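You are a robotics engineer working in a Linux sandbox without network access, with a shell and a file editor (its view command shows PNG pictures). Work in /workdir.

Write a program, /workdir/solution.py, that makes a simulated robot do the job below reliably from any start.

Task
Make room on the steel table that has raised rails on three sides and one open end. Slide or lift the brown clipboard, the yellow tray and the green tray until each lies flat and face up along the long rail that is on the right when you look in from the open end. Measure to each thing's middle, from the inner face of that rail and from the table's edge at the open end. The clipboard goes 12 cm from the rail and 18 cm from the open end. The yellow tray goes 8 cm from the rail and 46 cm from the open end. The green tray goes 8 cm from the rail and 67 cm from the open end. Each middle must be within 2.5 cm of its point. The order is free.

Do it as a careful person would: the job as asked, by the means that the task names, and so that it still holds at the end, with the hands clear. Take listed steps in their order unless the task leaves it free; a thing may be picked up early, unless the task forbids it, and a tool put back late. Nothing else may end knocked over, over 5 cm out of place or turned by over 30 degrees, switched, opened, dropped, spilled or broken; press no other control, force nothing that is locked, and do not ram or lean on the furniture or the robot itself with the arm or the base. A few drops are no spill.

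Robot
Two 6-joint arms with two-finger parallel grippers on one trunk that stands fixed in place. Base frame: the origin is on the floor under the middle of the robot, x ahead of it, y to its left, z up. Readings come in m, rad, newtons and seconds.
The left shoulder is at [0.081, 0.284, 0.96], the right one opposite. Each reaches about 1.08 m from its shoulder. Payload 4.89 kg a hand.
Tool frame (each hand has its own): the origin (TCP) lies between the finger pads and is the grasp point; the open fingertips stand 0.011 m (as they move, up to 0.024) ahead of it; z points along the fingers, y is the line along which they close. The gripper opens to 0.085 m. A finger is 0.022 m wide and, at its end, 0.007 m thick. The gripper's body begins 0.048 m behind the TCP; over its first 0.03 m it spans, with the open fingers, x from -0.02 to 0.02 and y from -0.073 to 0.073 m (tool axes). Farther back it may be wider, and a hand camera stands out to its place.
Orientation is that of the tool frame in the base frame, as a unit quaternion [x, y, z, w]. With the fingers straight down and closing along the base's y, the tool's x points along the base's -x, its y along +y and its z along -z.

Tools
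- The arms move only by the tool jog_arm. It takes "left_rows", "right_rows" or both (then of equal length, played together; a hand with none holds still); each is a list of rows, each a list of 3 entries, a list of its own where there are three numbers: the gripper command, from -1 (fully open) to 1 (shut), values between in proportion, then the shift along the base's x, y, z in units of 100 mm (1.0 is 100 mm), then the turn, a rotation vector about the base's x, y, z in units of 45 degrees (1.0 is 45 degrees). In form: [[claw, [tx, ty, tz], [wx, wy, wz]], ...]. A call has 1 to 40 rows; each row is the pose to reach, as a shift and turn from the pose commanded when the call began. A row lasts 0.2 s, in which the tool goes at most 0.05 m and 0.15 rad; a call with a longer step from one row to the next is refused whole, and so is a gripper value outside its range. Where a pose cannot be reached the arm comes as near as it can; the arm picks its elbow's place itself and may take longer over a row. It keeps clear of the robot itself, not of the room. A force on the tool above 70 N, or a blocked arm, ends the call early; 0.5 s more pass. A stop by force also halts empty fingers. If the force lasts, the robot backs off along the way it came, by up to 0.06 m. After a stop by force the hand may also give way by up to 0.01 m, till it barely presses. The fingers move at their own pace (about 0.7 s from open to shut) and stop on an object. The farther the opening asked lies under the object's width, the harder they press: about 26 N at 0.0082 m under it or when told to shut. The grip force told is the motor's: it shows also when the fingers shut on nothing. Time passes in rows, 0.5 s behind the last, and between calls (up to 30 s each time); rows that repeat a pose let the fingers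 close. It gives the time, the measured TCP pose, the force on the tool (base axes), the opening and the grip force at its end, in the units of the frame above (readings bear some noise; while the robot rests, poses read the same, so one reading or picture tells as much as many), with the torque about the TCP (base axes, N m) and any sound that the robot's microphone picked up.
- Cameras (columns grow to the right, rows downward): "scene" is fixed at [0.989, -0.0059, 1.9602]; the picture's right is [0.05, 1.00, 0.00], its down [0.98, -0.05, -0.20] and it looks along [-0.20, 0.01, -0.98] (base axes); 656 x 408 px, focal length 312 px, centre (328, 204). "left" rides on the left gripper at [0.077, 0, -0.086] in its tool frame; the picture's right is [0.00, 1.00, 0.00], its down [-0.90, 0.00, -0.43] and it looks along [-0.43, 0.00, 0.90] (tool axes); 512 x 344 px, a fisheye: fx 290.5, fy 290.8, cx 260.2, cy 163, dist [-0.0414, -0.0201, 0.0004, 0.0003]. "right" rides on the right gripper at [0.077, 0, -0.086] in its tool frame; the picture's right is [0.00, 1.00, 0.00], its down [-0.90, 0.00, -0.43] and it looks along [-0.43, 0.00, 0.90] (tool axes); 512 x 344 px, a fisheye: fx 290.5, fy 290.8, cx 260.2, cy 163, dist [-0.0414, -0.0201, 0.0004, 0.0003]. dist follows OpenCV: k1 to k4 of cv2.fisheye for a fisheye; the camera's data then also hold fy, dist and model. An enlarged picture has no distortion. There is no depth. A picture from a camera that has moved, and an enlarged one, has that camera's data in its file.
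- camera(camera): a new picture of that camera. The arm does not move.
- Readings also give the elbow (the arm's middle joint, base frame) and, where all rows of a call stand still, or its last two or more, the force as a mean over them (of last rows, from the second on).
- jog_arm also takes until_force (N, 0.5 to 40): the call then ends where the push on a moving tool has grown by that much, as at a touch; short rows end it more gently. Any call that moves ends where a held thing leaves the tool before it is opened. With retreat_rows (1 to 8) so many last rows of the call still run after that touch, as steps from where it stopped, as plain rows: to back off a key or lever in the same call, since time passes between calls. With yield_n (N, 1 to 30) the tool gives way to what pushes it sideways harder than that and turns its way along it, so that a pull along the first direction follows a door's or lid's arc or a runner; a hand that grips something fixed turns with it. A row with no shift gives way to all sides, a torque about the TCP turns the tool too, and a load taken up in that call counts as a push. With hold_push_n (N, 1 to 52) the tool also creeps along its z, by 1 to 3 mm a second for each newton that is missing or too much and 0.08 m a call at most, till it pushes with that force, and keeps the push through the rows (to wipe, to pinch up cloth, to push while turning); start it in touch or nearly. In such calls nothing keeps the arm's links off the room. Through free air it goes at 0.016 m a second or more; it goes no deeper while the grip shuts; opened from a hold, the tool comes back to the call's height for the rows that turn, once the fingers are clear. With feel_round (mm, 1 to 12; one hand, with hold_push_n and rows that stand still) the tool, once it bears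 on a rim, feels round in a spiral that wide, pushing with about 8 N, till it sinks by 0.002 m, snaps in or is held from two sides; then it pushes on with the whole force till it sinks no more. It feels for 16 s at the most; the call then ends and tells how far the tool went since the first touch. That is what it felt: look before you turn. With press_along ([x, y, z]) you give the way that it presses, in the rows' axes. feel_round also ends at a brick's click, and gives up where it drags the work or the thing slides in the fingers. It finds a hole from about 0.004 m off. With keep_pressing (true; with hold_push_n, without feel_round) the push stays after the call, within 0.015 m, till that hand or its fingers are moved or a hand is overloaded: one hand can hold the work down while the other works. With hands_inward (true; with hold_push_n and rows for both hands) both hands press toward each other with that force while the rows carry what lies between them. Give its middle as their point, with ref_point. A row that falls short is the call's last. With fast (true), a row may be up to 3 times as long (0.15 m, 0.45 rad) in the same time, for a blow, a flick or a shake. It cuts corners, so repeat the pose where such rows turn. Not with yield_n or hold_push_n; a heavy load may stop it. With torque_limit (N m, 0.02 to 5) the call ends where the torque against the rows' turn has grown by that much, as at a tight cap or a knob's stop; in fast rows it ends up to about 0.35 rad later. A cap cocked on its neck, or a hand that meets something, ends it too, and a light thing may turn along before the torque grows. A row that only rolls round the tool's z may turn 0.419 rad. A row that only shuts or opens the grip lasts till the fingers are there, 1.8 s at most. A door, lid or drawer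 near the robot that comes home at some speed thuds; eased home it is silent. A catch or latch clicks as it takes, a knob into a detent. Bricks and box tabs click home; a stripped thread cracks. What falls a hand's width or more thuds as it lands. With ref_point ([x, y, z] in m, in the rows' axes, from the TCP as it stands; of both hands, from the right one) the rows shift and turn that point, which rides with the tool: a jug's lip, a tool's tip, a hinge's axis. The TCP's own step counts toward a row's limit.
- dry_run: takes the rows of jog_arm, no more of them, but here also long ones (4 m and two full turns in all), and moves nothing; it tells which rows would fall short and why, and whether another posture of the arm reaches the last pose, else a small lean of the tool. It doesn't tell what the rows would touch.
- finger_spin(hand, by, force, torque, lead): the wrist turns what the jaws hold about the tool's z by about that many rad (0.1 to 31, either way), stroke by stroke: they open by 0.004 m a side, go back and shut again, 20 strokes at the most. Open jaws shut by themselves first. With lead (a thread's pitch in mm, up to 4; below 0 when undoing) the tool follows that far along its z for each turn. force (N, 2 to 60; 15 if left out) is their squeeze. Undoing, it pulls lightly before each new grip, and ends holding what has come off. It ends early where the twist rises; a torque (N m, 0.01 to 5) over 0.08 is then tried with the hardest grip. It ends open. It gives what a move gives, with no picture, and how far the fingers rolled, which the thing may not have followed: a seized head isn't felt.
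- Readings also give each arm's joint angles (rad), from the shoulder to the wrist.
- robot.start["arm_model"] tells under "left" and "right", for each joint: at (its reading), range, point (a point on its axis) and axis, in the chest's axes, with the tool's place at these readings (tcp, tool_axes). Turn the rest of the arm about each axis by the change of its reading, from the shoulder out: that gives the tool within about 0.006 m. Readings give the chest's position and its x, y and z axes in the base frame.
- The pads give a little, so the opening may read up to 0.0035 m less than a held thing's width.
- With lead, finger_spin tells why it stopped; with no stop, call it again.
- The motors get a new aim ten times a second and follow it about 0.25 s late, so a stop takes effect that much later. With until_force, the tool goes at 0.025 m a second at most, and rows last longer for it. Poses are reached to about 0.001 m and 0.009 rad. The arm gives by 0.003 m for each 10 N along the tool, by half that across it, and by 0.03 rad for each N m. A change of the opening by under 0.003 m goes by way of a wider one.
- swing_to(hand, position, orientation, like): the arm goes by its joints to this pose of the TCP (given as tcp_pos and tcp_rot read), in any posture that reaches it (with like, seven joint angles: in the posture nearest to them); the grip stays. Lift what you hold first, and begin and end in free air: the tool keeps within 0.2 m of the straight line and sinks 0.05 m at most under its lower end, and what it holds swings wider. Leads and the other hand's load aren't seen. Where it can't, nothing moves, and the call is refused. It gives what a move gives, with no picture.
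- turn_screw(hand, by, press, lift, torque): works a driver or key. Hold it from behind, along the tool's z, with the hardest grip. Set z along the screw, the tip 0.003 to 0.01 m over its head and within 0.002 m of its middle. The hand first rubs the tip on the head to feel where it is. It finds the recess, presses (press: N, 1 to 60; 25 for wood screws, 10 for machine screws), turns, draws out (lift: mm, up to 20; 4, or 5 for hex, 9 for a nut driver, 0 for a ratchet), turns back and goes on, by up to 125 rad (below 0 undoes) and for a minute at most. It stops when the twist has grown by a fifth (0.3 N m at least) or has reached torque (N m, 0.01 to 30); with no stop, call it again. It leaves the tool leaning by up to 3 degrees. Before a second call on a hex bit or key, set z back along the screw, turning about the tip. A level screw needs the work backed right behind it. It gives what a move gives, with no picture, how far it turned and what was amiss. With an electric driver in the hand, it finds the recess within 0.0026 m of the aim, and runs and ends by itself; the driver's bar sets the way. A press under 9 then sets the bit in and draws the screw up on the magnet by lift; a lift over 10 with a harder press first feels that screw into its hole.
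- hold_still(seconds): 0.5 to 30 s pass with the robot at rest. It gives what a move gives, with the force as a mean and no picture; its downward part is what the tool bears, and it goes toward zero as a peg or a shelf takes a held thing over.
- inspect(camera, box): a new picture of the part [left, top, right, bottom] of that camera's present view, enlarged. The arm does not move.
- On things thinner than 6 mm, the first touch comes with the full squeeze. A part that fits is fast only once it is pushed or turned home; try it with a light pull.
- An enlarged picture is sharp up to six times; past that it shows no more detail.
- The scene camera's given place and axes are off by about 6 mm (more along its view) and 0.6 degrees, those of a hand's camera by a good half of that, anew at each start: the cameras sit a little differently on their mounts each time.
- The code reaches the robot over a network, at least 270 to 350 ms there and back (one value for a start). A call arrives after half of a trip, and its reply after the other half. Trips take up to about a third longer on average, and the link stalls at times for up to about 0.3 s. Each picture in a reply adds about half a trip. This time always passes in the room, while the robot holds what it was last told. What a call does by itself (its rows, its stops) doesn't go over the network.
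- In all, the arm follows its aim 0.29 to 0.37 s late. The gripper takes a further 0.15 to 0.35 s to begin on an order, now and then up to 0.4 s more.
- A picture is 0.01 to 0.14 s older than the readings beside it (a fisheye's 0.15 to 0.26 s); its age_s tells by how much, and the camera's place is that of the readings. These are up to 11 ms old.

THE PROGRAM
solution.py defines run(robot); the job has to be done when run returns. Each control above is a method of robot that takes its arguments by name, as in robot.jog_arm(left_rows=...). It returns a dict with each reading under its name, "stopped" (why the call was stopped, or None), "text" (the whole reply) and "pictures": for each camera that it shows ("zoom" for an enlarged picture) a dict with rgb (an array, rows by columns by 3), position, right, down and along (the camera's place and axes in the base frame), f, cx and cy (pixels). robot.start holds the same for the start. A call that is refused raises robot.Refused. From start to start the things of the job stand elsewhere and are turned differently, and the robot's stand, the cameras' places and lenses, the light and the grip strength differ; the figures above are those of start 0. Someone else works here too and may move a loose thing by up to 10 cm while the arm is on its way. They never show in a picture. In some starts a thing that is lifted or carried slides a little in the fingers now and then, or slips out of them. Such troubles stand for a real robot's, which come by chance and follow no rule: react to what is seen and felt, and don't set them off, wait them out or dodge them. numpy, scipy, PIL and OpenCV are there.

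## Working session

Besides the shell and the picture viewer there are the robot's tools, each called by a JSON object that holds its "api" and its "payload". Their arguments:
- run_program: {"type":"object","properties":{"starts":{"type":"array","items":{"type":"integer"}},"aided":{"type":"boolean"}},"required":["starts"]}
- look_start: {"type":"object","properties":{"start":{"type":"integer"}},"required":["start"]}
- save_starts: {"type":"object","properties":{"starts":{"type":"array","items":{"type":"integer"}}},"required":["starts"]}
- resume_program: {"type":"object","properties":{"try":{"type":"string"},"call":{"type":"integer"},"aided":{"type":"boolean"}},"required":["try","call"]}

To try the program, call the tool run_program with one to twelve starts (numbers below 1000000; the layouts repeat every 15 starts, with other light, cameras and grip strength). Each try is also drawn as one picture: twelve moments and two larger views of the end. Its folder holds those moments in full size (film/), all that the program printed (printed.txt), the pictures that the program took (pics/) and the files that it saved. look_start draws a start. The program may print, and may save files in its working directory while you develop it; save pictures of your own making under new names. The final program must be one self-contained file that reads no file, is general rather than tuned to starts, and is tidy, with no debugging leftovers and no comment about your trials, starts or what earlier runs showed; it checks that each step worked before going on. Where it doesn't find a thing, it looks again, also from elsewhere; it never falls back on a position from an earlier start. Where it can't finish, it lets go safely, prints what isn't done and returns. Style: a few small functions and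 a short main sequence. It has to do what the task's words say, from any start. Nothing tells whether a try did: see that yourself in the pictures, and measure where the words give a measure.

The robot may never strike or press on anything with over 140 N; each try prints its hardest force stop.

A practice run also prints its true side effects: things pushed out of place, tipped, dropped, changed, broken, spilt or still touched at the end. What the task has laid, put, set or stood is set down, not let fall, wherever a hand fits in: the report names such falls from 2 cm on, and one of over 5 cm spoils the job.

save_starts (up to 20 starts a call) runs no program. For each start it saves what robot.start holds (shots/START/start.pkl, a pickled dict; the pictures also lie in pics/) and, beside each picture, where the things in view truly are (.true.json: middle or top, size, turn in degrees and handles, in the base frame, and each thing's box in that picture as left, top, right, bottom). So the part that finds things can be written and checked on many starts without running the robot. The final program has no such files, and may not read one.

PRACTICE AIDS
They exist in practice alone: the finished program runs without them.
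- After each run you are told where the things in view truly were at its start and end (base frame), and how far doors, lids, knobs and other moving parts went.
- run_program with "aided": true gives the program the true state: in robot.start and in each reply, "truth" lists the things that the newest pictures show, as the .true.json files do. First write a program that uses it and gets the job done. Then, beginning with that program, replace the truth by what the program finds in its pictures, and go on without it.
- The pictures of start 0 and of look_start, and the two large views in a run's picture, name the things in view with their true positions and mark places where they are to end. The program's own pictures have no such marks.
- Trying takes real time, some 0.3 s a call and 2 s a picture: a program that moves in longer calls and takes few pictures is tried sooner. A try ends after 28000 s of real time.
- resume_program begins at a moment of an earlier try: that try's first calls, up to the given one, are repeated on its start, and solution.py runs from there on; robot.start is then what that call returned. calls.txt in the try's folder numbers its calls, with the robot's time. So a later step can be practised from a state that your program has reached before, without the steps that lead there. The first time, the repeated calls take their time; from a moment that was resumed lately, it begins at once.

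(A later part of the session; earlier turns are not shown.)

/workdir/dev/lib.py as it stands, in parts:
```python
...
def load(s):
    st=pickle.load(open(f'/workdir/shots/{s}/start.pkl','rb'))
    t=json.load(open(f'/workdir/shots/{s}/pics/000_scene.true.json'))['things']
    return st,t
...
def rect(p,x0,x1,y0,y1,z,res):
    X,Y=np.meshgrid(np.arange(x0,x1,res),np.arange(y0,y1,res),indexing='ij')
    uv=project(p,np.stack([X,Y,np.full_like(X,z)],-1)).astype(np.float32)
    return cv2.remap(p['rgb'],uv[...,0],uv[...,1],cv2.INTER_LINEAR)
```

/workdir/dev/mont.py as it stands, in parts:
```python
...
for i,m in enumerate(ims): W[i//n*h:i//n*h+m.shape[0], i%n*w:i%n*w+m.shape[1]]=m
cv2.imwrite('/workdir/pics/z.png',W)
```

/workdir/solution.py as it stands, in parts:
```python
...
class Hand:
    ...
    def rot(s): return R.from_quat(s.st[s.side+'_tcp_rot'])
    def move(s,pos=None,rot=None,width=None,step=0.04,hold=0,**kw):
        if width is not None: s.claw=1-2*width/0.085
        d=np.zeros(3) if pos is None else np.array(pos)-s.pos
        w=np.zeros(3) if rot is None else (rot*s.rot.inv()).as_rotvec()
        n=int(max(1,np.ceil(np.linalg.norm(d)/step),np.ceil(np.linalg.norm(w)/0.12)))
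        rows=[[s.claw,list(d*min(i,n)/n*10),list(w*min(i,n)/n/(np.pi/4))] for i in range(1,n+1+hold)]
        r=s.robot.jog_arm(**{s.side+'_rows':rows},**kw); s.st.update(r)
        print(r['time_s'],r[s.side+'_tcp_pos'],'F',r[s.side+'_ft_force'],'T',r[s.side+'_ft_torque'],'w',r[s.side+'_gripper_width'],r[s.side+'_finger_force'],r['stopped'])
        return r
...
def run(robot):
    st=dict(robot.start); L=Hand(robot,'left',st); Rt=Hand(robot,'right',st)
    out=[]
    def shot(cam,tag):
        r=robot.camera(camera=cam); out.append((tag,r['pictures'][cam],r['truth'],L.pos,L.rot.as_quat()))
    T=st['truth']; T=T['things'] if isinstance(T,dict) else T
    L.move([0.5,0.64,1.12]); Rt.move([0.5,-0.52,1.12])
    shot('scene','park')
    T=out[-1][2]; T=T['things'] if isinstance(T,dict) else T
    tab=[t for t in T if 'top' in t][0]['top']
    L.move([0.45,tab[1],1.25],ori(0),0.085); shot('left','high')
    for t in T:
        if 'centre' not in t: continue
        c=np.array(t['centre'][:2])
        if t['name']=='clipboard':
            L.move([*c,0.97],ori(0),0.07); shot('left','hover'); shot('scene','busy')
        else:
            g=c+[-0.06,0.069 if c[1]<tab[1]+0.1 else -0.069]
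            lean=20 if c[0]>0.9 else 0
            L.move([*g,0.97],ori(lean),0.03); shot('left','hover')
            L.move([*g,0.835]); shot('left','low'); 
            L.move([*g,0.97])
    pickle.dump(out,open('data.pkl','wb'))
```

{"api": "run_program", "payload": {"starts": [1,2,3,4,5,6,7,8,9,10,11,12], "aided": true}}

```text
start 1: the program ran to its end; ended at 28 s after 18 calls; force stops 0; side effects: none; picture: runs/004_start1/film.png
truly, at the start (base frame, m): clipboard middle [0.597, 0.279, 0.789], turned -90.0 degrees; collecting table top [0.83, 0.155, 0.78], turned -90.0 degrees; syringe tray middle [0.796, 0.023, 0.79], turned -90.0 degrees; syringe tray middle [1.025, 0.189, 0.79], turned -90.0 degrees
truly, at the end (base frame, m): clipboard middle [0.597, 0.279, 0.789], turned -90.0 degrees; collecting table top [0.83, 0.155, 0.78], turned -90.0 degrees; syringe tray middle [0.796, 0.023, 0.79], turned -90.0 degrees; syringe tray middle [1.025, 0.189, 0.79], turned -90.0 degrees; measuring cylinder middle [1.3, 0.313, 0.905], turned -90.0 degrees
2.6 [0.4988, 0.6404, 1.1209] F [-0.7, 0.5, 0.3] T [0.0, 0.0, 0.01] w 0.0851 0.0 None
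5.6 [0.5007, -0.5218, 1.1208] F [0.3, -0.3, -0.6] T [0.03, 0.03, 0.02] w 0.0853 0.1 None
9.7 [0.4519, 0.1554, 1.2489] F [-0.6, 0.3, 0.3] T [-0.01, 0.0, 0.02] w 0.0851 0.0 None
13.0 [0.5964, 0.2804, 0.9702] F [-0.7, -0.4, 0.1] T [-0.01, 0.01, 0.0] w 0.0704 0.0 None
16.2 [0.7343, 0.0895, 0.9715] F [0.2, 0.3, 0.1] T [0.0, 0.0, 0.01] w 0.0305 0.1 None
18.4 [0.7375, 0.0941, 0.8345] F [0.3, 0.6, 1.1] T [0.01, 0.0, 0.01] w 0.0305 0.1 None
20.7 [0.7342, 0.0909, 0.9695] F [0.7, -0.2, -0.5] T [0.01, 0.01, -0.01] w 0.0305 0.1 None
23.3 [0.9668, 0.2598, 0.9709] F [0.2, -0.5, -0.1] T [0.0, 0.03, -0.02] w 0.0305 0.1 None
25.5 [0.9649, 0.258, 0.8348] F [0.3, 0.7, 0.0] T [0.04, 0.0, 0.01] w 0.0305 0.0 None
27.8 [0.9668, 0.2549, 0.97] F [1.0, 0.6, 0.3] T [-0.02, -0.02, -0.02] w 0.0305 0.2 None

start 2: the program ran to its end; ended at 27 s after 18 calls; force stops 0; side effects: none; picture: runs/004_start2/film.png
truly, at the start (base frame, m): clipboard middle [0.382, 0.168, 0.789], turned -90.0 degrees; collecting table top [0.78, 0.105, 0.78], turned -90.0 degrees; syringe tray middle [0.72, 0.089, 0.79], turned -90.0 degrees; syringe tray middle [0.91, 0.306, 0.79], turned -90.0 degrees
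truly, at the end (base frame, m): clipboard middle [0.382, 0.168, 0.789], turned -90.0 degrees; collecting table top [0.78, 0.105, 0.78], turned -90.0 degrees; syringe tray middle [0.76, 0.121, 0.79], turned -90.0 degrees; syringe tray middle [0.91, 0.306, 0.79], turned -90.0 degrees; measuring cylinder middle [1.22, 0.3, 0.905], turned -90.0 degrees
2.4 [0.4992, 0.6428, 1.119] F [0.3, 0.1, -0.1] T [0.02, -0.01, 0.01] w 0.0852 0.0 None
5.0 [0.4988, -0.5222, 1.1191] F [0.2, -0.1, -0.5] T [0.01, 0.01, -0.02] w 0.0853 0.1 None
9.3 [0.4493, 0.1021, 1.25] F [0.3, -0.9, -0.8] T [-0.02, 0.0, 0.01] w 0.0852 0.1 None
12.4 [0.3825, 0.1693, 0.9702] F [0.4, 0.1, 0.2] T [0.0, 0.0, 0.04] w 0.0705 0.0 None
15.9 [0.6606, 0.1591, 0.9721] F [-0.2, -0.1, 0.3] T [0.02, 0.0, 0.0] w 0.0303 0.0 None
18.4 [0.6581, 0.1562, 0.8356] F [-0.6, 1.2, 1.0] T [0.0, -0.03, -0.01] w 0.0303 0.1 None
20.7 [0.6605, 0.1587, 0.9685] F [-0.7, 0.3, -1.0] T [0.02, 0.02, 0.01] w 0.0303 0.2 None
22.8 [0.851, 0.2326, 0.9671] F [-0.4, -1.0, -0.1] T [-0.01, 0.01, -0.01] w 0.0303 0.1 None
25.1 [0.8475, 0.241, 0.836] F [-0.8, -0.8, -0.7] T [0.0, 0.02, 0.0] w 0.0303 0.1 None
27.3 [0.8528, 0.2377, 0.9738] F [-0.3, 0.4, -0.6] T [-0.01, -0.01, 0.0] w 0.0303 0.1 None

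start 3: the program ran to its end; ended at 28 s after 18 calls; force stops 0; side effects: none; picture: runs/004_start3/film.png
truly, at the start (base frame, m): clipboard middle [0.452, 0.144, 0.789], turned -90.0 degrees; collecting table top [0.78, 0.055, 0.78], turned -90.0 degrees; syringe tray middle [0.782, -0.021, 0.79], turned -90.0 degrees; syringe tray middle [1.042, 0.042, 0.79], turned -90.0 degrees
truly, at the end (base frame, m): clipboard middle [0.452, 0.144, 0.789], turned -90.0 degrees; collecting table top [0.78, 0.055, 0.78], turned -90.0 degrees; syringe tray middle [0.756, 0.023, 0.79], turned -89.0 degrees; syringe tray middle [1.042, 0.042, 0.79], turned -90.0 degrees; measuring cylinder middle [1.25, 0.219, 0.905], turned -90.0 degrees
3.4 [0.4991, 0.6404, 1.1193] F [-0.9, 0.7, 0.5] T [-0.03, -0.01, 0.0] w 0.0853 0.1 None
5.7 [0.4982, -0.5196, 1.1215] F [0.5, 0.5, 0.4] T [0.0, -0.02, 0.01] w 0.085 0.0 None
10.4 [0.4504, 0.0529, 1.2515] F [1.1, 0.1, -0.6] T [0.0, 0.0, 0.0] w 0.0853 0.0 None
13.3 [0.4537, 0.1473, 0.969] F [0.0, 0.2, 0.2] T [-0.01, 0.01, 0.0] w 0.0703 0.0 None
16.7 [0.72, 0.0479, 0.9723] F [0.2, 1.2, 0.0] T [0.02, -0.02, 0.01] w 0.0305 0.1 None
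18.8 [0.7242, 0.0468, 0.8338] F [-0.4, -0.3, 0.4] T [0.03, 0.0, 0.03] w 0.0305 0.1 None
20.9 [0.7197, 0.0482, 0.9685] F [0.7, -0.2, -0.8] T [0.03, 0.0, -0.01] w 0.0305 0.1 None
23.3 [0.9834, 0.1109, 0.9706] F [-0.3, 0.1, 0.4] T [0.0, -0.01, -0.01] w 0.0305 0.1 None
25.5 [0.9819, 0.1118, 0.8339] F [0.3, -0.4, 0.6] T [0.03, -0.01, 0.0] w 0.0305 0.1 None
27.7 [0.9816, 0.1107, 0.9707] F [-0.3, -0.3, -0.9] T [0.01, 0.0, -0.01] w 0.0305 0.1 None

start 4: the program ran to its end; ended at 28 s after 18 calls; force stops 0; side effects: none; picture: runs/004_start4/film.png
truly, at the start (base frame, m): clipboard middle [0.341, 0.048, 0.789], turned -90.0 degrees; collecting table top [0.73, 0.055, 0.78], turned -90.0 degrees; syringe tray middle [0.689, 0.012, 0.79], turned -90.0 degrees; syringe tray middle [0.777, 0.179, 0.79], turned -90.0 degrees
truly, at the end (base frame, m): clipboard middle [0.341, 0.048, 0.789], turned -90.0 degrees; collecting table top [0.73, 0.055, 0.78], turned -90.0 degrees; syringe tray middle [0.689, 0.012, 0.79], turned -90.0 degrees; syringe tray middle [0.777, 0.179, 0.79], turned -90.0 degrees
3.5 [0.4964, 0.6388, 1.1199] F [-0.7, 0.0, -0.9] T [-0.03, 0.02, 0.01] w 0.0854 0.1 None
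6.2 [0.4996, -0.5202, 1.1165] F [-0.4, 0.5, 0.2] T [-0.01, 0.02, 0.0] w 0.0851 0.0 None
10.6 [0.4565, 0.0564, 1.2498] F [0.0, 0.4, 0.0] T [-0.01, 0.02, 0.01] w 0.0854 0.1 None
13.7 [0.3391, 0.0487, 0.9745] F [0.0, 0.3, 0.2] T [-0.02, -0.02, 0.0] w 0.0705 0.0 None
17.3 [0.6283, 0.0792, 0.9677] F [-0.3, 0.7, 0.6] T [0.0, -0.01, 0.03] w 0.0301 0.1 None
19.5 [0.632, 0.0819, 0.8352] F [0.3, 0.2, 0.5] T [-0.05, 0.0, -0.03] w 0.0301 0.0 None
21.8 [0.6268, 0.0796, 0.9709] F [0.2, 0.9, -0.1] T [-0.01, 0.0, -0.02] w 0.0301 0.0 None
23.3 [0.7133, 0.1123, 0.9661] F [-0.2, 0.4, -0.1] T [0.01, 0.02, 0.01] w 0.0301 0.0 None
25.5 [0.7177, 0.1098, 0.8358] F [-0.1, 0.0, -1.5] T [-0.01, 0.02, 0.0] w 0.0301 0.1 None
27.8 [0.7177, 0.1099, 0.9703] F [0.5, -0.3, -0.4] T [0.01, 0.0, 0.02] w 0.0301 0.1 None

start 5: the program ran to its end; ended at 28 s after 18 calls; force stops 0; side effects: none; picture: runs/004_start5/film.png
truly, at the start (base frame, m): clipboard middle [0.47, 0.324, 0.789], turned -90.0 degrees; collecting table top [0.83, 0.155, 0.78], turned -90.0 degrees; syringe tray middle [0.754, 0.091, 0.79], turned -90.0 degrees; syringe tray middle [0.901, 0.283, 0.79], turned -90.0 degrees
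truly, at the end (base frame, m): clipboard middle [0.47, 0.324, 0.789], turned -90.0 degrees; collecting table top [0.83, 0.155, 0.78], turned -90.0 degrees; syringe tray middle [0.734, 0.029, 0.79], turned -89.0 degrees; syringe tray middle [0.901, 0.283, 0.79], turned -90.0 degrees
2.6 [0.4992, 0.6397, 1.1201] F [0.1, 0.6, -0.4] T [-0.01, -0.02, 0.0] w 0.0853 0.1 None
5.5 [0.4999, -0.5204, 1.1207] F [-0.7, 0.5, 0.3] T [0.03, -0.05, 0.01] w 0.085 0.0 None
9.9 [0.4496, 0.1535, 1.2514] F [-0.4, -0.6, -0.4] T [0.0, 0.01, 0.02] w 0.0853 0.1 None
13.2 [0.474, 0.3276, 0.9663] F [-0.6, 0.2, -0.3] T [-0.02, 0.0, 0.02] w 0.0705 0.1 None
16.8 [0.6934, 0.1555, 0.9689] F [-0.8, 0.3, 0.1] T [0.0, -0.01, 0.01] w 0.0302 0.1 None
19.1 [0.6931, 0.1638, 0.8405] F [-0.4, -0.5, 0.0] T [0.0, 0.0, -0.01] w 0.0302 0.0 None
21.7 [0.6914, 0.1599, 0.9697] F [0.7, 0.3, 1.0] T [-0.01, 0.0, -0.03] w 0.0302 0.0 None
23.5 [0.8419, 0.2148, 0.9681] F [0.2, 0.1, 0.2] T [0.04, -0.02, 0.0] w 0.0302 0.2 None
25.8 [0.8409, 0.2131, 0.835] F [0.2, 0.1, -0.3] T [-0.01, 0.02, -0.02] w 0.0302 0.0 None
28.1 [0.842, 0.2145, 0.9703] F [-0.1, 0.3, -0.5] T [0.01, 0.05, -0.01] w 0.0302 0.0 None

start 6: the program ran to its end; ended at 30 s after 18 calls; force stops 0; side effects: none; picture: runs/004_start6/film.png
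truly, at the start (base frame, m): clipboard middle [0.43, 0.225, 0.789], turned -90.0 degrees; collecting table top [0.78, 0.055, 0.78], turned -90.0 degrees; syringe tray middle [0.742, -0.002, 0.79], turned -90.0 degrees; syringe tray middle [1.005, 0.172, 0.79], turned -90.0 degrees
truly, at the end (base frame, m): clipboard middle [0.43, 0.225, 0.789], turned -90.0 degrees; collecting table top [0.78, 0.055, 0.78], turned -90.0 degrees; syringe tray middle [0.742, -0.002, 0.79], turned -90.0 degrees; syringe tray middle [1.005, 0.172, 0.79], turned -90.0 degrees; measuring cylinder middle [1.222, 0.25, 0.905], turned -90.0 degrees
3.3 [0.4993, 0.64, 1.1172] F [0.6, 0.1, 0.3] T [0.0, 0.0, 0.02] w 0.0851 0.0 None
6.3 [0.5021, -0.5198, 1.1198] F [-0.1, 0.1, -0.1] T [0.01, 0.0, 0.0] w 0.0854 0.1 None
11.1 [0.448, 0.0541, 1.2477] F [-0.6, -0.9, -0.2] T [0.03, 0.01, -0.02] w 0.0851 0.0 None
14.6 [0.4325, 0.2271, 0.9756] F [-1.0, 0.5, -0.5] T [-0.01, 0.03, 0.03] w 0.0702 0.0 None
18.2 [0.6827, 0.0676, 0.9696] F [0.9, -1.1, 0.6] T [0.04, 0.01, -0.01] w 0.0304 0.1 None
20.6 [0.6817, 0.0674, 0.8345] F [0.1, -0.7, -1.3] T [0.0, -0.01, 0.01] w 0.0304 0.0 None
22.9 [0.6816, 0.0656, 0.9686] F [0.7, 1.2, -0.1] T [0.02, 0.01, -0.02] w 0.0304 0.0 None
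25.4 [0.9482, 0.1029, 0.9733] F [0.1, 0.8, 0.1] T [0.01, 0.0, 0.0] w 0.0304 0.0 None
27.7 [0.9423, 0.1021, 0.8373] F [-0.3, 0.4, 0.2] T [0.01, -0.05, 0.0] w 0.0304 0.0 None
30.0 [0.9449, 0.1041, 0.9663] F [0.0, 0.0, 0.5] T [-0.02, -0.06, -0.03] w 0.0304 0.0 None

start 7: the program ran to its end; ended at 27 s after 18 calls; force stops 0; side effects: none; picture: runs/004_start7/film.png
truly, at the start (base frame, m): clipboard middle [0.418, 0.167, 0.789], turned -90.0 degrees; collecting table top [0.73, 0.155, 0.78], turned -90.0 degrees; syringe tray middle [0.68, 0.037, 0.79], turned -90.0 degrees; syringe tray middle [0.957, 0.16, 0.79], turned -90.0 degrees
truly, at the end (base frame, m): clipboard middle [0.418, 0.167, 0.789], turned -90.0 degrees; collecting table top [0.73, 0.155, 0.78], turned -90.0 degrees; syringe tray middle [0.68, 0.037, 0.79], turned -90.0 degrees; syringe tray middle [0.957, 0.16, 0.79], turned -90.0 degrees; measuring cylinder middle [1.2, 0.297, 0.905], turned -90.0 degrees
2.4 [0.499, 0.641, 1.1202] F [-1.1, -0.6, -0.3] T [0.02, 0.01, 0.01] w 0.0854 0.0 None
5.1 [0.498, -0.52, 1.1199] F [0.0, -0.1, 0.1] T [-0.06, -0.01, 0.01] w 0.0851 0.0 None
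9.1 [0.4503, 0.1542, 1.2487] F [0.3, 0.2, -0.2] T [0.02, -0.01, 0.01] w 0.0854 0.1 None
12.1 [0.42, 0.1663, 0.9705] F [0.0, 0.7, -0.2] T [0.0, -0.01, -0.01] w 0.0703 0.0 None
15.3 [0.6199, 0.106, 0.9727] F [0.5, -0.2, 0.8] T [0.02, 0.03, -0.01] w 0.0305 0.1 None
17.5 [0.6189, 0.1059, 0.8357] F [-0.5, -0.1, -0.4] T [0.01, -0.01, 0.01] w 0.0305 0.0 None
19.7 [0.6202, 0.1076, 0.9685] F [0.1, 0.1, 0.6] T [0.02, -0.01, 0.01] w 0.0305 0.1 None
22.2 [0.8978, 0.23, 0.9691] F [-0.6, 0.1, 0.9] T [0.04, 0.0, 0.02] w 0.0305 0.1 None
24.4 [0.8977, 0.2258, 0.8351] F [-0.3, -0.6, -0.2] T [-0.01, 0.0, 0.0] w 0.0305 0.0 None
26.6 [0.8973, 0.2297, 0.9694] F [0.2, -0.2, 0.9] T [-0.02, 0.0, 0.0] w 0.0305 0.0 None

start 8: the program ran to its end; ended at 29 s after 18 calls; force stops 0; side effects: none; picture: runs/004_start8/film.png
truly, at the start (base frame, m): clipboard middle [0.391, 0.159, 0.789], turned -90.0 degrees; collecting table top [0.78, 0.105, 0.78], turned -90.0 degrees; syringe tray middle [0.72, -0.022, 0.79], turned -90.0 degrees; syringe tray middle [0.948, 0.231, 0.79], turned -90.0 degrees
truly, at the end (base frame, m): clipboard middle [0.391, 0.159, 0.789], turned -90.0 degrees; collecting table top [0.78, 0.105, 0.78], turned -90.0 degrees; syringe tray middle [0.72, -0.022, 0.79], turned -90.0 degrees; syringe tray middle [0.948, 0.231, 0.79], turned -90.0 degrees; measuring cylinder middle [1.25, 0.356, 0.905], turned -90.0 degrees
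2.6 [0.5015, 0.6414, 1.1218] F [-0.1, -0.3, 0.5] T [-0.03, 0.02, 0.03] w 0.0851 0.2 None
5.3 [0.4978, -0.521, 1.1204] F [-0.7, 0.8, 0.6] T [-0.03, 0.0, -0.01] w 0.085 0.0 None
10.4 [0.447, 0.1026, 1.2495] F [-1.0, 0.1, 0.3] T [-0.01, -0.03, -0.03] w 0.0851 0.0 None
14.3 [0.3924, 0.1608, 0.97] F [-0.5, 0.9, -0.6] T [-0.06, 0.01, 0.0] w 0.0704 0.0 None
17.9 [0.6603, 0.0453, 0.9698] F [0.4, -0.1, 0.4] T [0.03, -0.02, 0.0] w 0.0301 0.2 None
20.0 [0.6604, 0.0468, 0.8349] F [-0.3, 0.1, -0.4] T [0.01, -0.01, 0.0] w 0.0301 0.0 None
22.2 [0.6601, 0.0473, 0.9687] F [1.2, 0.0, -0.1] T [-0.02, 0.01, 0.03] w 0.0301 0.0 None
24.6 [0.8874, 0.1633, 0.9705] F [0.4, -0.1, 0.1] T [0.03, 0.03, 0.0] w 0.0301 0.1 None
27.0 [0.889, 0.1627, 0.837] F [-0.6, 0.4, 0.2] T [0.01, -0.01, 0.01] w 0.0301 0.1 None
29.2 [0.8877, 0.1633, 0.9695] F [0.2, 0.2, -0.9] T [0.02, 0.02, 0.03] w 0.0301 0.1 None

start 9: the program ran to its end; ended at 28 s after 18 calls; force stops 0; side effects: none; picture: runs/004_start9/film.png
truly, at the start (base frame, m): clipboard middle [0.394, 0.162, 0.789], turned -90.0 degrees; collecting table top [0.73, 0.105, 0.78], turned -90.0 degrees; syringe tray middle [0.665, 0.031, 0.79], turned -90.0 degrees; syringe tray middle [1.0, 0.075, 0.79], turned -90.0 degrees
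truly, at the end (base frame, m): clipboard middle [0.394, 0.162, 0.789], turned -90.0 degrees; collecting table top [0.73, 0.105, 0.78], turned -90.0 degrees; syringe tray middle [0.665, 0.031, 0.79], turned -90.0 degrees; syringe tray middle [1.0, 0.075, 0.79], turned -90.0 degrees; measuring cylinder middle [1.2, 0.266, 0.905], turned -90.0 degrees
3.2 [0.5005, 0.6384, 1.121] F [-0.6, 0.5, -0.7] T [-0.01, -0.02, 0.0] w 0.0851 0.0 None
5.9 [0.4993, -0.5189, 1.1189] F [-0.5, -0.8, -0.4] T [-0.01, -0.01, -0.01] w 0.0852 0.0 None
10.3 [0.4493, 0.1054, 1.2502] F [-1.2, -0.5, 0.7] T [0.0, 0.01, 0.0] w 0.0851 0.1 None
13.4 [0.3924, 0.1639, 0.9699] F [0.5, -0.2, -0.6] T [0.04, 0.02, 0.02] w 0.0705 0.0 None
16.7 [0.607, 0.099, 0.9683] F [0.2, -0.7, 1.3] T [0.02, -0.01, 0.02] w 0.0302 0.2 None
18.9 [0.6064, 0.1005, 0.8356] F [0.6, 0.2, -0.1] T [0.03, -0.02, -0.02] w 0.0302 0.1 None
21.2 [0.6018, 0.0997, 0.9696] F [-0.3, 1.0, -1.1] T [-0.04, -0.01, -0.01] w 0.0302 0.0 None
23.9 [0.9406, 0.1442, 0.972] F [-0.3, 0.2, 0.4] T [0.0, 0.01, 0.0] w 0.0302 0.1 None
26.1 [0.9421, 0.1437, 0.8345] F [-0.2, -0.3, 0.6] T [0.02, -0.03, 0.0] w 0.0302 0.0 None
28.3 [0.9377, 0.1456, 0.9684] F [0.0, 0.0, -0.5] T [0.01, 0.0, 0.01] w 0.0302 0.0 None

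start 10: the program ran to its end; ended at 29 s after 18 calls; force stops 0; side effects: none; picture: runs/004_start10/film.png
truly, at the start (base frame, m): clipboard middle [0.363, 0.198, 0.789], turned -90.0 degrees; collecting table top [0.73, 0.105, 0.78], turned -90.0 degrees; syringe tray middle [0.681, 0.005, 0.79], turned -90.0 degrees; syringe tray middle [0.883, 0.198, 0.79], turned -90.0 degrees
truly, at the end (base frame, m): clipboard middle [0.363, 0.198, 0.789], turned -90.0 degrees; collecting table top [0.73, 0.105, 0.78], turned -90.0 degrees; syringe tray middle [0.681, 0.005, 0.79], turned -90.0 degrees; syringe tray middle [0.883, 0.198, 0.79], turned -90.0 degrees; measuring cylinder middle [1.2, 0.279, 0.905], turned -90.0 degrees
3.4 [0.4985, 0.6397, 1.1198] F [-0.2, -0.2, 0.0] T [0.02, 0.0, 0.0] w 0.0855 0.0 None
5.8 [0.5003, -0.5201, 1.1198] F [-0.4, -0.5, 0.0] T [-0.02, 0.0, 0.0] w 0.0849 0.0 None
10.2 [0.452, 0.1052, 1.2498] F [-1.1, -1.3, -0.6] T [0.0, -0.04, -0.01] w 0.0855 0.1 None
13.3 [0.3613, 0.1984, 0.973] F [0.3, -0.9, 0.2] T [0.03, 0.02, 0.02] w 0.0705 0.1 None
17.0 [0.6212, 0.0753, 0.9676] F [-0.9, 0.6, -0.1] T [0.0, 0.0, -0.05] w 0.0306 0.2 None
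19.4 [0.6213, 0.0736, 0.8362] F [0.1, 0.0, 0.8] T [-0.01, -0.02, -0.01] w 0.0306 0.2 None
21.8 [0.6217, 0.0727, 0.9686] F [-0.5, 0.9, 0.5] T [0.03, -0.04, 0.02] w 0.0306 0.1 None
24.2 [0.8235, 0.2674, 0.9704] F [0.1, 0.0, -0.2] T [0.01, 0.01, 0.01] w 0.0306 0.1 None
26.6 [0.8221, 0.2657, 0.8351] F [-0.3, -0.3, 0.9] T [0.02, -0.01, -0.02] w 0.0306 0.0 None
28.9 [0.8224, 0.269, 0.9701] F [-1.2, -0.9, 0.5] T [-0.03, -0.05, 0.01] w 0.0306 0.0 None

start 11: the program ran to its end; ended at 28 s after 18 calls; force stops 0; side effects: none; picture: runs/004_start11/film.png
truly, at the start (base frame, m): clipboard middle [0.589, 0.244, 0.789], turned -90.0 degrees; collecting table top [0.78, 0.105, 0.78], turned -90.0 degrees; syringe tray middle [0.744, 0.013, 0.79], turned -90.0 degrees; syringe tray middle [0.981, 0.077, 0.79], turned -90.0 degrees
truly, at the end (base frame, m): clipboard middle [0.589, 0.244, 0.789], turned -90.0 degrees; collecting table top [0.78, 0.105, 0.78], turned -90.0 degrees; syringe tray middle [0.744, 0.013, 0.79], turned -90.0 degrees; syringe tray middle [0.981, 0.077, 0.79], turned -90.0 degrees; measuring cylinder middle [1.25, 0.258, 0.905], turned -90.0 degrees
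2.9 [0.5006, 0.6417, 1.1187] F [-0.1, -0.2, -0.4] T [-0.03, -0.03, 0.0] w 0.0852 0.0 None
5.9 [0.499, -0.5222, 1.1188] F [0.5, 0.6, -0.2] T [-0.01, -0.02, 0.0] w 0.0851 0.0 None
10.3 [0.447, 0.1027, 1.2521] F [0.1, 0.3, -0.3] T [0.01, 0.01, -0.01] w 0.0852 0.0 None
13.6 [0.5912, 0.2452, 0.9684] F [-0.1, 0.2, 0.6] T [-0.01, 0.06, 0.02] w 0.0704 0.2 None
16.6 [0.686, 0.0827, 0.971] F [0.0, 1.0, -0.2] T [0.0, 0.0, 0.0] w 0.0306 0.1 None
18.9 [0.6828, 0.0787, 0.8344] F [-0.8, 0.5, -0.3] T [-0.01, 0.05, 0.03] w 0.0306 0.1 None
21.2 [0.6836, 0.0852, 0.9709] F [0.1, -0.2, -0.1] T [0.0, -0.03, 0.02] w 0.0306 0.1 None
23.7 [0.9203, 0.1463, 0.9709] F [1.0, 0.7, 0.4] T [0.0, 0.0, 0.01] w 0.0306 0.0 None
26.0 [0.9199, 0.1433, 0.8332] F [0.7, -0.3, 0.2] T [-0.02, 0.02, -0.01] w 0.0306 0.1 None
28.3 [0.9233, 0.1469, 0.9691] F [0.7, -0.1, -0.1] T [-0.02, -0.02, -0.04] w 0.0306 0.0 None

start 12: the program ran to its end; ended at 27 s after 18 calls; force stops 0; side effects: none; picture: runs/004_start12/film.png
truly, at the start (base frame, m): clipboard middle [0.385, 0.056, 0.789], turned -90.0 degrees; collecting table top [0.78, 0.105, 0.78], turned -90.0 degrees; syringe tray middle [0.734, -0.018, 0.79], turned -90.0 degrees; syringe tray middle [0.874, 0.15, 0.79], turned -90.0 degrees
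truly, at the end (base frame, m): clipboard middle [0.385, 0.056, 0.789], turned -90.0 degrees; collecting table top [0.78, 0.105, 0.78], turned -90.0 degrees; syringe tray middle [0.692, -0.079, 0.79], turned -89.0 degrees; syringe tray middle [0.874, 0.15, 0.79], turned -90.0 degrees; measuring cylinder middle [1.25, 0.22, 0.905], turned -90.0 degrees
2.8 [0.5009, 0.6395, 1.1182] F [-0.1, 0.1, -0.2] T [0.0, -0.01, -0.02] w 0.085 0.2 None
5.2 [0.5009, -0.5216, 1.1211] F [-1.1, 0.0, 0.3] T [0.01, 0.0, -0.04] w 0.0851 0.1 None
9.5 [0.4484, 0.1077, 1.254] F [0.3, -0.1, 0.1] T [0.01, 0.0, -0.01] w 0.085 0.1 None
12.6 [0.3833, 0.0548, 0.9689] F [0.3, 0.3, 0.3] T [0.0, 0.03, 0.02] w 0.0705 0.1 None
16.1 [0.6741, 0.0513, 0.9685] F [0.0, 0.7, -0.1] T [-0.02, -0.01, -0.01] w 0.0303 0.2 None
18.3 [0.6765, 0.0494, 0.8351] F [0.5, 0.1, 0.1] T [-0.01, -0.03, 0.02] w 0.0303 0.0 None
20.5 [0.6747, 0.0502, 0.971] F [0.5, -0.9, 0.5] T [0.0, 0.02, -0.02] w 0.0303 0.0 None
22.6 [0.8146, 0.2193, 0.9701] F [0.7, -0.1, 0.1] T [-0.03, -0.01, -0.02] w 0.0303 0.0 None
24.9 [0.8146, 0.2198, 0.8345] F [0.5, 0.1, 0.4] T [-0.03, -0.03, 0.0] w 0.0303 0.0 None
27.1 [0.8124, 0.2184, 0.971] F [0.4, -0.4, -1.2] T [0.02, 0.0, -0.01] w 0.0303 0.0 None
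```

```bash
cd /workdir; ls runs
```

```text
002_start0
003_start0
004_start1
004_start10
004_start11
004_start12
004_start2
004_start3
004_start4
004_start5
004_start6
004_start7
004_start8
004_start9
```

```bash
cd /workdir; sed -i 's/^        print(r\[.time_s.\].*$/        pass/' solution.py; sed -i 's/step=0.04,hold=0/step=0.04,hold=3/' solution.py; grep -n "pass\|hold=" solution.py | head; sed -i 's/^    L.move(\[0.5,0.64/    L.move([0.5,0.64/' solution.py
```

```text
11:    def move(s,pos=None,rot=None,width=None,step=0.04,hold=3,**kw):
18:        pass
```

{"api": "run_program", "payload": {"starts": [13,14,15,17,19,20,21,24,25,27,28,29], "aided": true}}

```text
start 13: the program ran to its end; ended at 33 s after 18 calls; force stops 0; side effects: none; picture: runs/005_start13/film.png
truly, at the start (base frame, m): clipboard middle [0.567, -0.058, 0.789], turned -90.0 degrees; collecting table top [0.83, 0.105, 0.78], turned -90.0 degrees; syringe tray middle [0.833, -0.006, 0.79], turned -90.0 degrees; syringe tray middle [1.022, 0.113, 0.79], turned -90.0 degrees
truly, at the end (base frame, m): clipboard middle [0.567, -0.058, 0.789], turned -90.0 degrees; collecting table top [0.83, 0.105, 0.78], turned -90.0 degrees; syringe tray middle [0.833, -0.006, 0.79], turned -90.0 degrees; syringe tray middle [1.022, 0.113, 0.79], turned -90.0 degrees; measuring cylinder middle [1.355, 0.299, 0.905], turned -90.0 degrees

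start 14: the program ran to its end; ended at 33 s after 18 calls; force stops 0; side effects: none; picture: runs/005_start14/film.png
truly, at the start (base frame, m): clipboard middle [0.365, 0.062, 0.789], turned -90.0 degrees; collecting table top [0.73, 0.105, 0.78], turned -90.0 degrees; syringe tray middle [0.704, 0.013, 0.79], turned -90.0 degrees; syringe tray middle [0.813, 0.27, 0.79], turned -90.0 degrees
truly, at the end (base frame, m): clipboard middle [0.365, 0.062, 0.789], turned -90.0 degrees; collecting table top [0.73, 0.105, 0.78], turned -90.0 degrees; syringe tray middle [0.639, -0.033, 0.79], turned -90.0 degrees; syringe tray middle [0.813, 0.27, 0.79], turned -90.0 degrees

start 15: the program ran to its end; ended at 35 s after 18 calls; force stops 0; side effects: none; picture: runs/005_start15/film.png
truly, at the start (base frame, m): clipboard middle [0.51, 0.246, 0.789], turned -90.0 degrees; collecting table top [0.83, 0.155, 0.78], turned -90.0 degrees; syringe tray middle [0.771, 0.078, 0.79], turned -90.0 degrees; syringe tray middle [1.066, 0.207, 0.79], turned -90.0 degrees
truly, at the end (base frame, m): clipboard middle [0.51, 0.246, 0.789], turned -90.0 degrees; collecting table top [0.83, 0.155, 0.78], turned -90.0 degrees; syringe tray middle [0.825, 0.079, 0.79], turned -90.0 degrees; syringe tray middle [1.066, 0.207, 0.79], turned -90.0 degrees; measuring cylinder middle [1.3, 0.274, 0.905], turned -90.0 degrees

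start 17: the program ran to its end; ended at 35 s after 18 calls; force stops 0; side effects: none; picture: runs/005_start17/film.png
truly, at the start (base frame, m): clipboard middle [0.382, 0.168, 0.789], turned -90.0 degrees; collecting table top [0.78, 0.105, 0.78], turned -90.0 degrees; syringe tray middle [0.72, 0.089, 0.79], turned -90.0 degrees; syringe tray middle [0.91, 0.306, 0.79], turned -90.0 degrees
truly, at the end (base frame, m): clipboard middle [0.382, 0.168, 0.789], turned -90.0 degrees; collecting table top [0.78, 0.105, 0.78], turned -90.0 degrees; syringe tray middle [0.72, 0.089, 0.79], turned -90.0 degrees; syringe tray middle [0.91, 0.306, 0.79], turned -90.0 degrees; measuring cylinder middle [1.22, 0.3, 0.905], turned -90.0 degrees

start 19: the program ran to its end; ended at 36 s after 18 calls; force stops 0; side effects: none; picture: runs/005_start19/film.png
truly, at the start (base frame, m): clipboard middle [0.341, 0.048, 0.789], turned -90.0 degrees; collecting table top [0.73, 0.055, 0.78], turned -90.0 degrees; syringe tray middle [0.689, 0.012, 0.79], turned -90.0 degrees; syringe tray middle [0.777, 0.179, 0.79], turned -90.0 degrees
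truly, at the end (base frame, m): clipboard middle [0.341, 0.048, 0.789], turned -90.0 degrees; collecting table top [0.73, 0.055, 0.78], turned -90.0 degrees; syringe tray middle [0.623, -0.056, 0.79], turned -89.0 degrees; syringe tray middle [0.777, 0.179, 0.79], turned -90.0 degrees

start 20: the program ran to its end; ended at 34 s after 18 calls; force stops 0; side effects: none; picture: runs/005_start20/film.png
truly, at the start (base frame, m): clipboard middle [0.47, 0.324, 0.789], turned -90.0 degrees; collecting table top [0.83, 0.155, 0.78], turned -90.0 degrees; syringe tray middle [0.754, 0.091, 0.79], turned -90.0 degrees; syringe tray middle [0.901, 0.283, 0.79], turned -90.0 degrees
truly, at the end (base frame, m): clipboard middle [0.47, 0.324, 0.789], turned -90.0 degrees; collecting table top [0.83, 0.155, 0.78], turned -90.0 degrees; syringe tray middle [0.754, 0.091, 0.79], turned -90.0 degrees; syringe tray middle [0.901, 0.283, 0.79], turned -90.0 degrees

start 21: the program ran to its end; ended at 34 s after 18 calls; force stops 0; side effects: none; picture: runs/005_start21/film.png
truly, at the start (base frame, m): clipboard middle [0.43, 0.225, 0.789], turned -90.0 degrees; collecting table top [0.78, 0.055, 0.78], turned -90.0 degrees; syringe tray middle [0.742, -0.002, 0.79], turned -90.0 degrees; syringe tray middle [1.005, 0.172, 0.79], turned -90.0 degrees
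truly, at the end (base frame, m): clipboard middle [0.43, 0.225, 0.789], turned -90.0 degrees; collecting table top [0.78, 0.055, 0.78], turned -90.0 degrees; syringe tray middle [0.742, -0.002, 0.79], turned -90.0 degrees; syringe tray middle [1.005, 0.172, 0.79], turned -90.0 degrees; measuring cylinder middle [1.222, 0.25, 0.905], turned -90.0 degrees

start 24: the program ran to its end; ended at 34 s after 18 calls; force stops 0; side effects: none; picture: runs/005_start24/film.png
truly, at the start (base frame, m): clipboard middle [0.394, 0.162, 0.789], turned -90.0 degrees; collecting table top [0.73, 0.105, 0.78], turned -90.0 degrees; syringe tray middle [0.665, 0.031, 0.79], turned -90.0 degrees; syringe tray middle [1.0, 0.075, 0.79], turned -90.0 degrees
truly, at the end (base frame, m): clipboard middle [0.394, 0.162, 0.789], turned -90.0 degrees; collecting table top [0.73, 0.105, 0.78], turned -90.0 degrees; syringe tray middle [0.665, 0.031, 0.79], turned -90.0 degrees; syringe tray middle [1.0, 0.075, 0.79], turned -90.0 degrees; measuring cylinder middle [1.2, 0.266, 0.905], turned -90.0 degrees

start 25: the program ran to its end; ended at 35 s after 18 calls; force stops 0; side effects: none; picture: runs/005_start25/film.png
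truly, at the start (base frame, m): clipboard middle [0.363, 0.198, 0.789], turned -90.0 degrees; collecting table top [0.73, 0.105, 0.78], turned -90.0 degrees; syringe tray middle [0.681, 0.005, 0.79], turned -90.0 degrees; syringe tray middle [0.883, 0.198, 0.79], turned -90.0 degrees
truly, at the end (base frame, m): clipboard middle [0.363, 0.198, 0.789], turned -90.0 degrees; collecting table top [0.73, 0.105, 0.78], turned -90.0 degrees; syringe tray middle [0.681, 0.005, 0.79], turned -90.0 degrees; syringe tray middle [0.883, 0.198, 0.79], turned -90.0 degrees; measuring cylinder middle [1.2, 0.279, 0.905], turned -90.0 degrees

start 27: the program ran to its end; ended at 34 s after 18 calls; force stops 0; side effects: none; picture: runs/005_start27/film.png
truly, at the start (base frame, m): clipboard middle [0.385, 0.056, 0.789], turned -90.0 degrees; collecting table top [0.78, 0.105, 0.78], turned -90.0 degrees; syringe tray middle [0.734, -0.018, 0.79], turned -90.0 degrees; syringe tray middle [0.874, 0.15, 0.79], turned -90.0 degrees
truly, at the end (base frame, m): clipboard middle [0.385, 0.056, 0.789], turned -90.0 degrees; collecting table top [0.78, 0.105, 0.78], turned -90.0 degrees; syringe tray middle [0.734, -0.018, 0.79], turned -90.0 degrees; syringe tray middle [0.874, 0.15, 0.79], turned -90.0 degrees; measuring cylinder middle [1.25, 0.22, 0.905], turned -90.0 degrees

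start 28: the program ran to its end; ended at 33 s after 18 calls; force stops 0; side effects: none; picture: runs/005_start28/film.png
truly, at the start (base frame, m): clipboard middle [0.567, -0.058, 0.789], turned -90.0 degrees; collecting table top [0.83, 0.105, 0.78], turned -90.0 degrees; syringe tray middle [0.833, -0.006, 0.79], turned -90.0 degrees; syringe tray middle [1.022, 0.113, 0.79], turned -90.0 degrees
truly, at the end (base frame, m): clipboard middle [0.567, -0.058, 0.789], turned -90.0 degrees; collecting table top [0.83, 0.105, 0.78], turned -90.0 degrees; syringe tray middle [0.833, -0.006, 0.79], turned -90.0 degrees; syringe tray middle [1.022, 0.113, 0.79], turned -90.0 degrees

start 29: the program ran to its end; ended at 34 s after 18 calls; force stops 0; side effects: none; picture: runs/005_start29/film.png
truly, at the start (base frame, m): clipboard middle [0.365, 0.062, 0.789], turned -90.0 degrees; collecting table top [0.73, 0.105, 0.78], turned -90.0 degrees; syringe tray middle [0.704, 0.013, 0.79], turned -90.0 degrees; syringe tray middle [0.813, 0.27, 0.79], turned -90.0 degrees
truly, at the end (base frame, m): clipboard middle [0.365, 0.062, 0.789], turned -90.0 degrees; collecting table top [0.73, 0.105, 0.78], turned -90.0 degrees; syringe tray middle [0.704, 0.013, 0.79], turned -90.0 degrees; syringe tray middle [0.813, 0.27, 0.79], turned -90.0 degrees
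```

```bash
cd /workdir/dev; cat >> lib.py <<'E'
import glob,re
def runs():
    for f in sorted(glob.glob('/workdir/runs/00[45]_start*/data.pkl'),key=lambda f:int(re.search(r'start(\d+)',f).group(1))):
        yield int(re.search(r'start(\d+)',f).group(1)),pickle.load(open(f,'rb'))
def things(t): return t['things'] if isinstance(t,dict) else t
E
cat > v1.py <<'E'
from lib import *
ims=[]
for s,d in runs():
    tag,p,t,_,_=d[0]; top=[x for x in things(t) if 'top' in x][0]['top']
    m=rect(p,top[0]-.68,top[0]+.68,top[1]-.42,top[1]+.42,.78,.004)
    cv2.putText(m,str(s),(5,20),0,.6,(255,0,0),2); ims.append(m)
cv2.imwrite('/workdir/pics/z.png',np.vstack([np.hstack(ims[i:i+8]) for i in (0,8,16)])[:,:,::-1])
E
python3 v1.py
```

```text
Traceback (most recent call last):
  File "/workdir/dev/v1.py", line 7, in <module>
    cv2.imwrite('/workdir/pics/z.png',np.vstack([np.hstack(ims[i:i+8]) for i in (0,8,16)])[:,:,::-1])
                                                 ~~~~~~~~~^^^^^^^^^^^^
ValueError: all the input array dimensions except for the concatenation axis must match exactly, but along dimension 0, the array at index 0 has size 340 and the array at index 3 has size 341
```

View /workdir/pics/z.png

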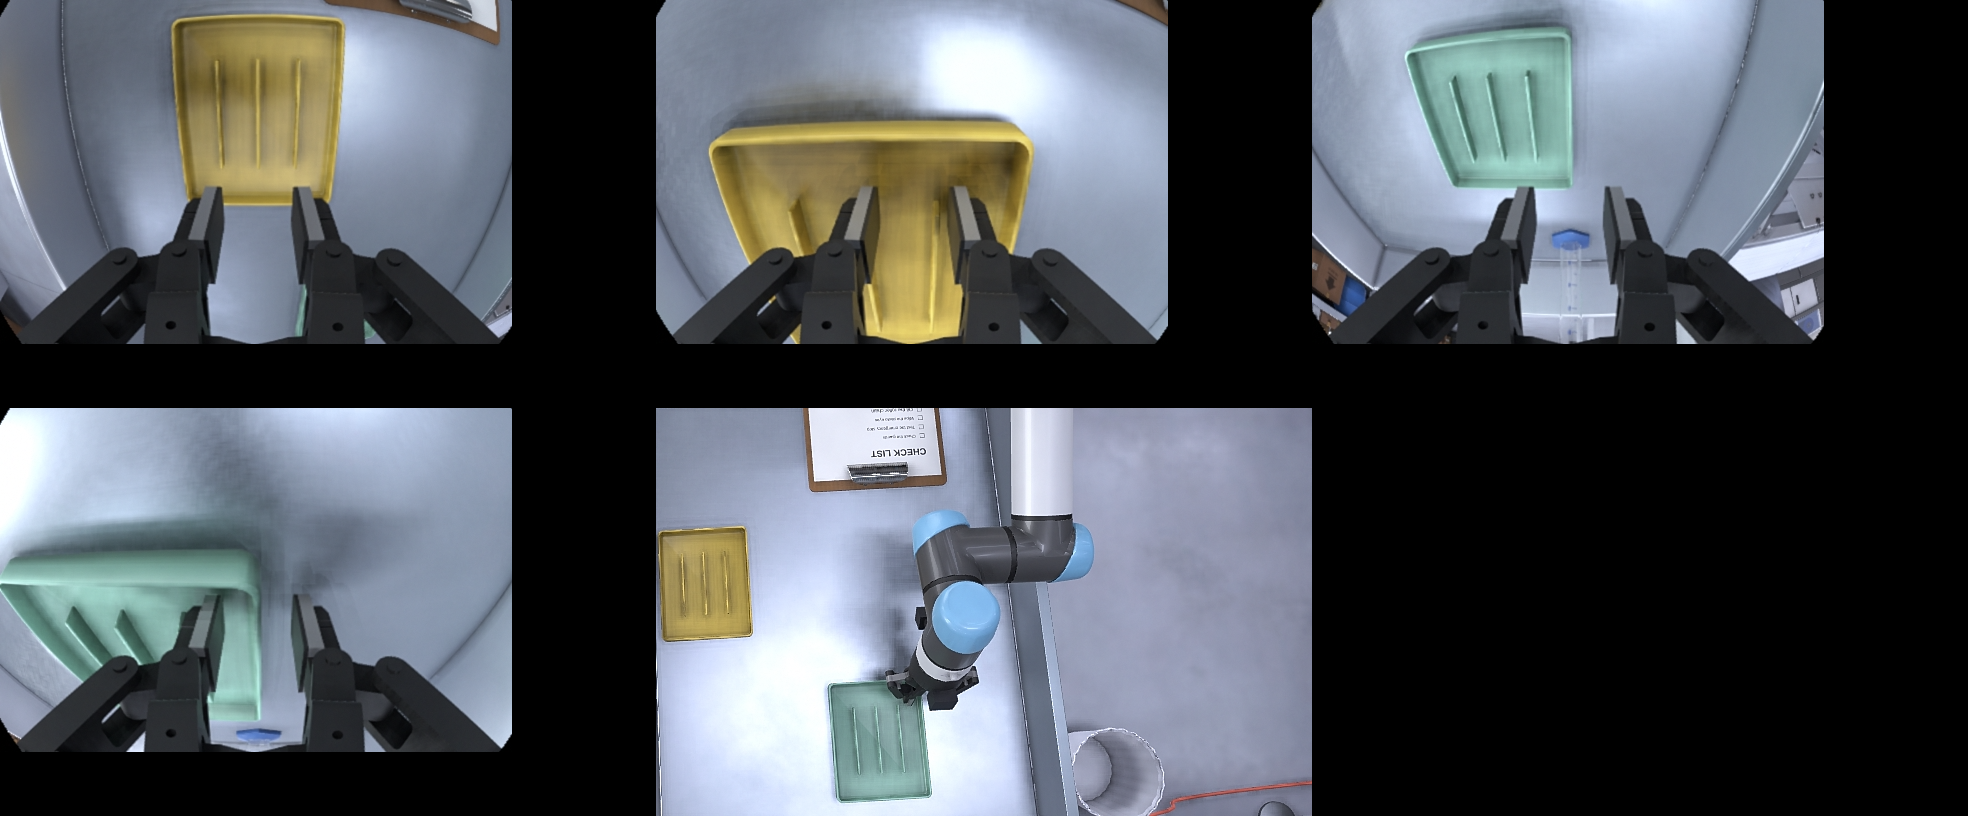

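```bash
cd /workdir/dev; sed -i 's/ims.append(m)/ims.append(m[:340,:210])/' v1.py; python3 v1.py
```

```text
(no output)
```

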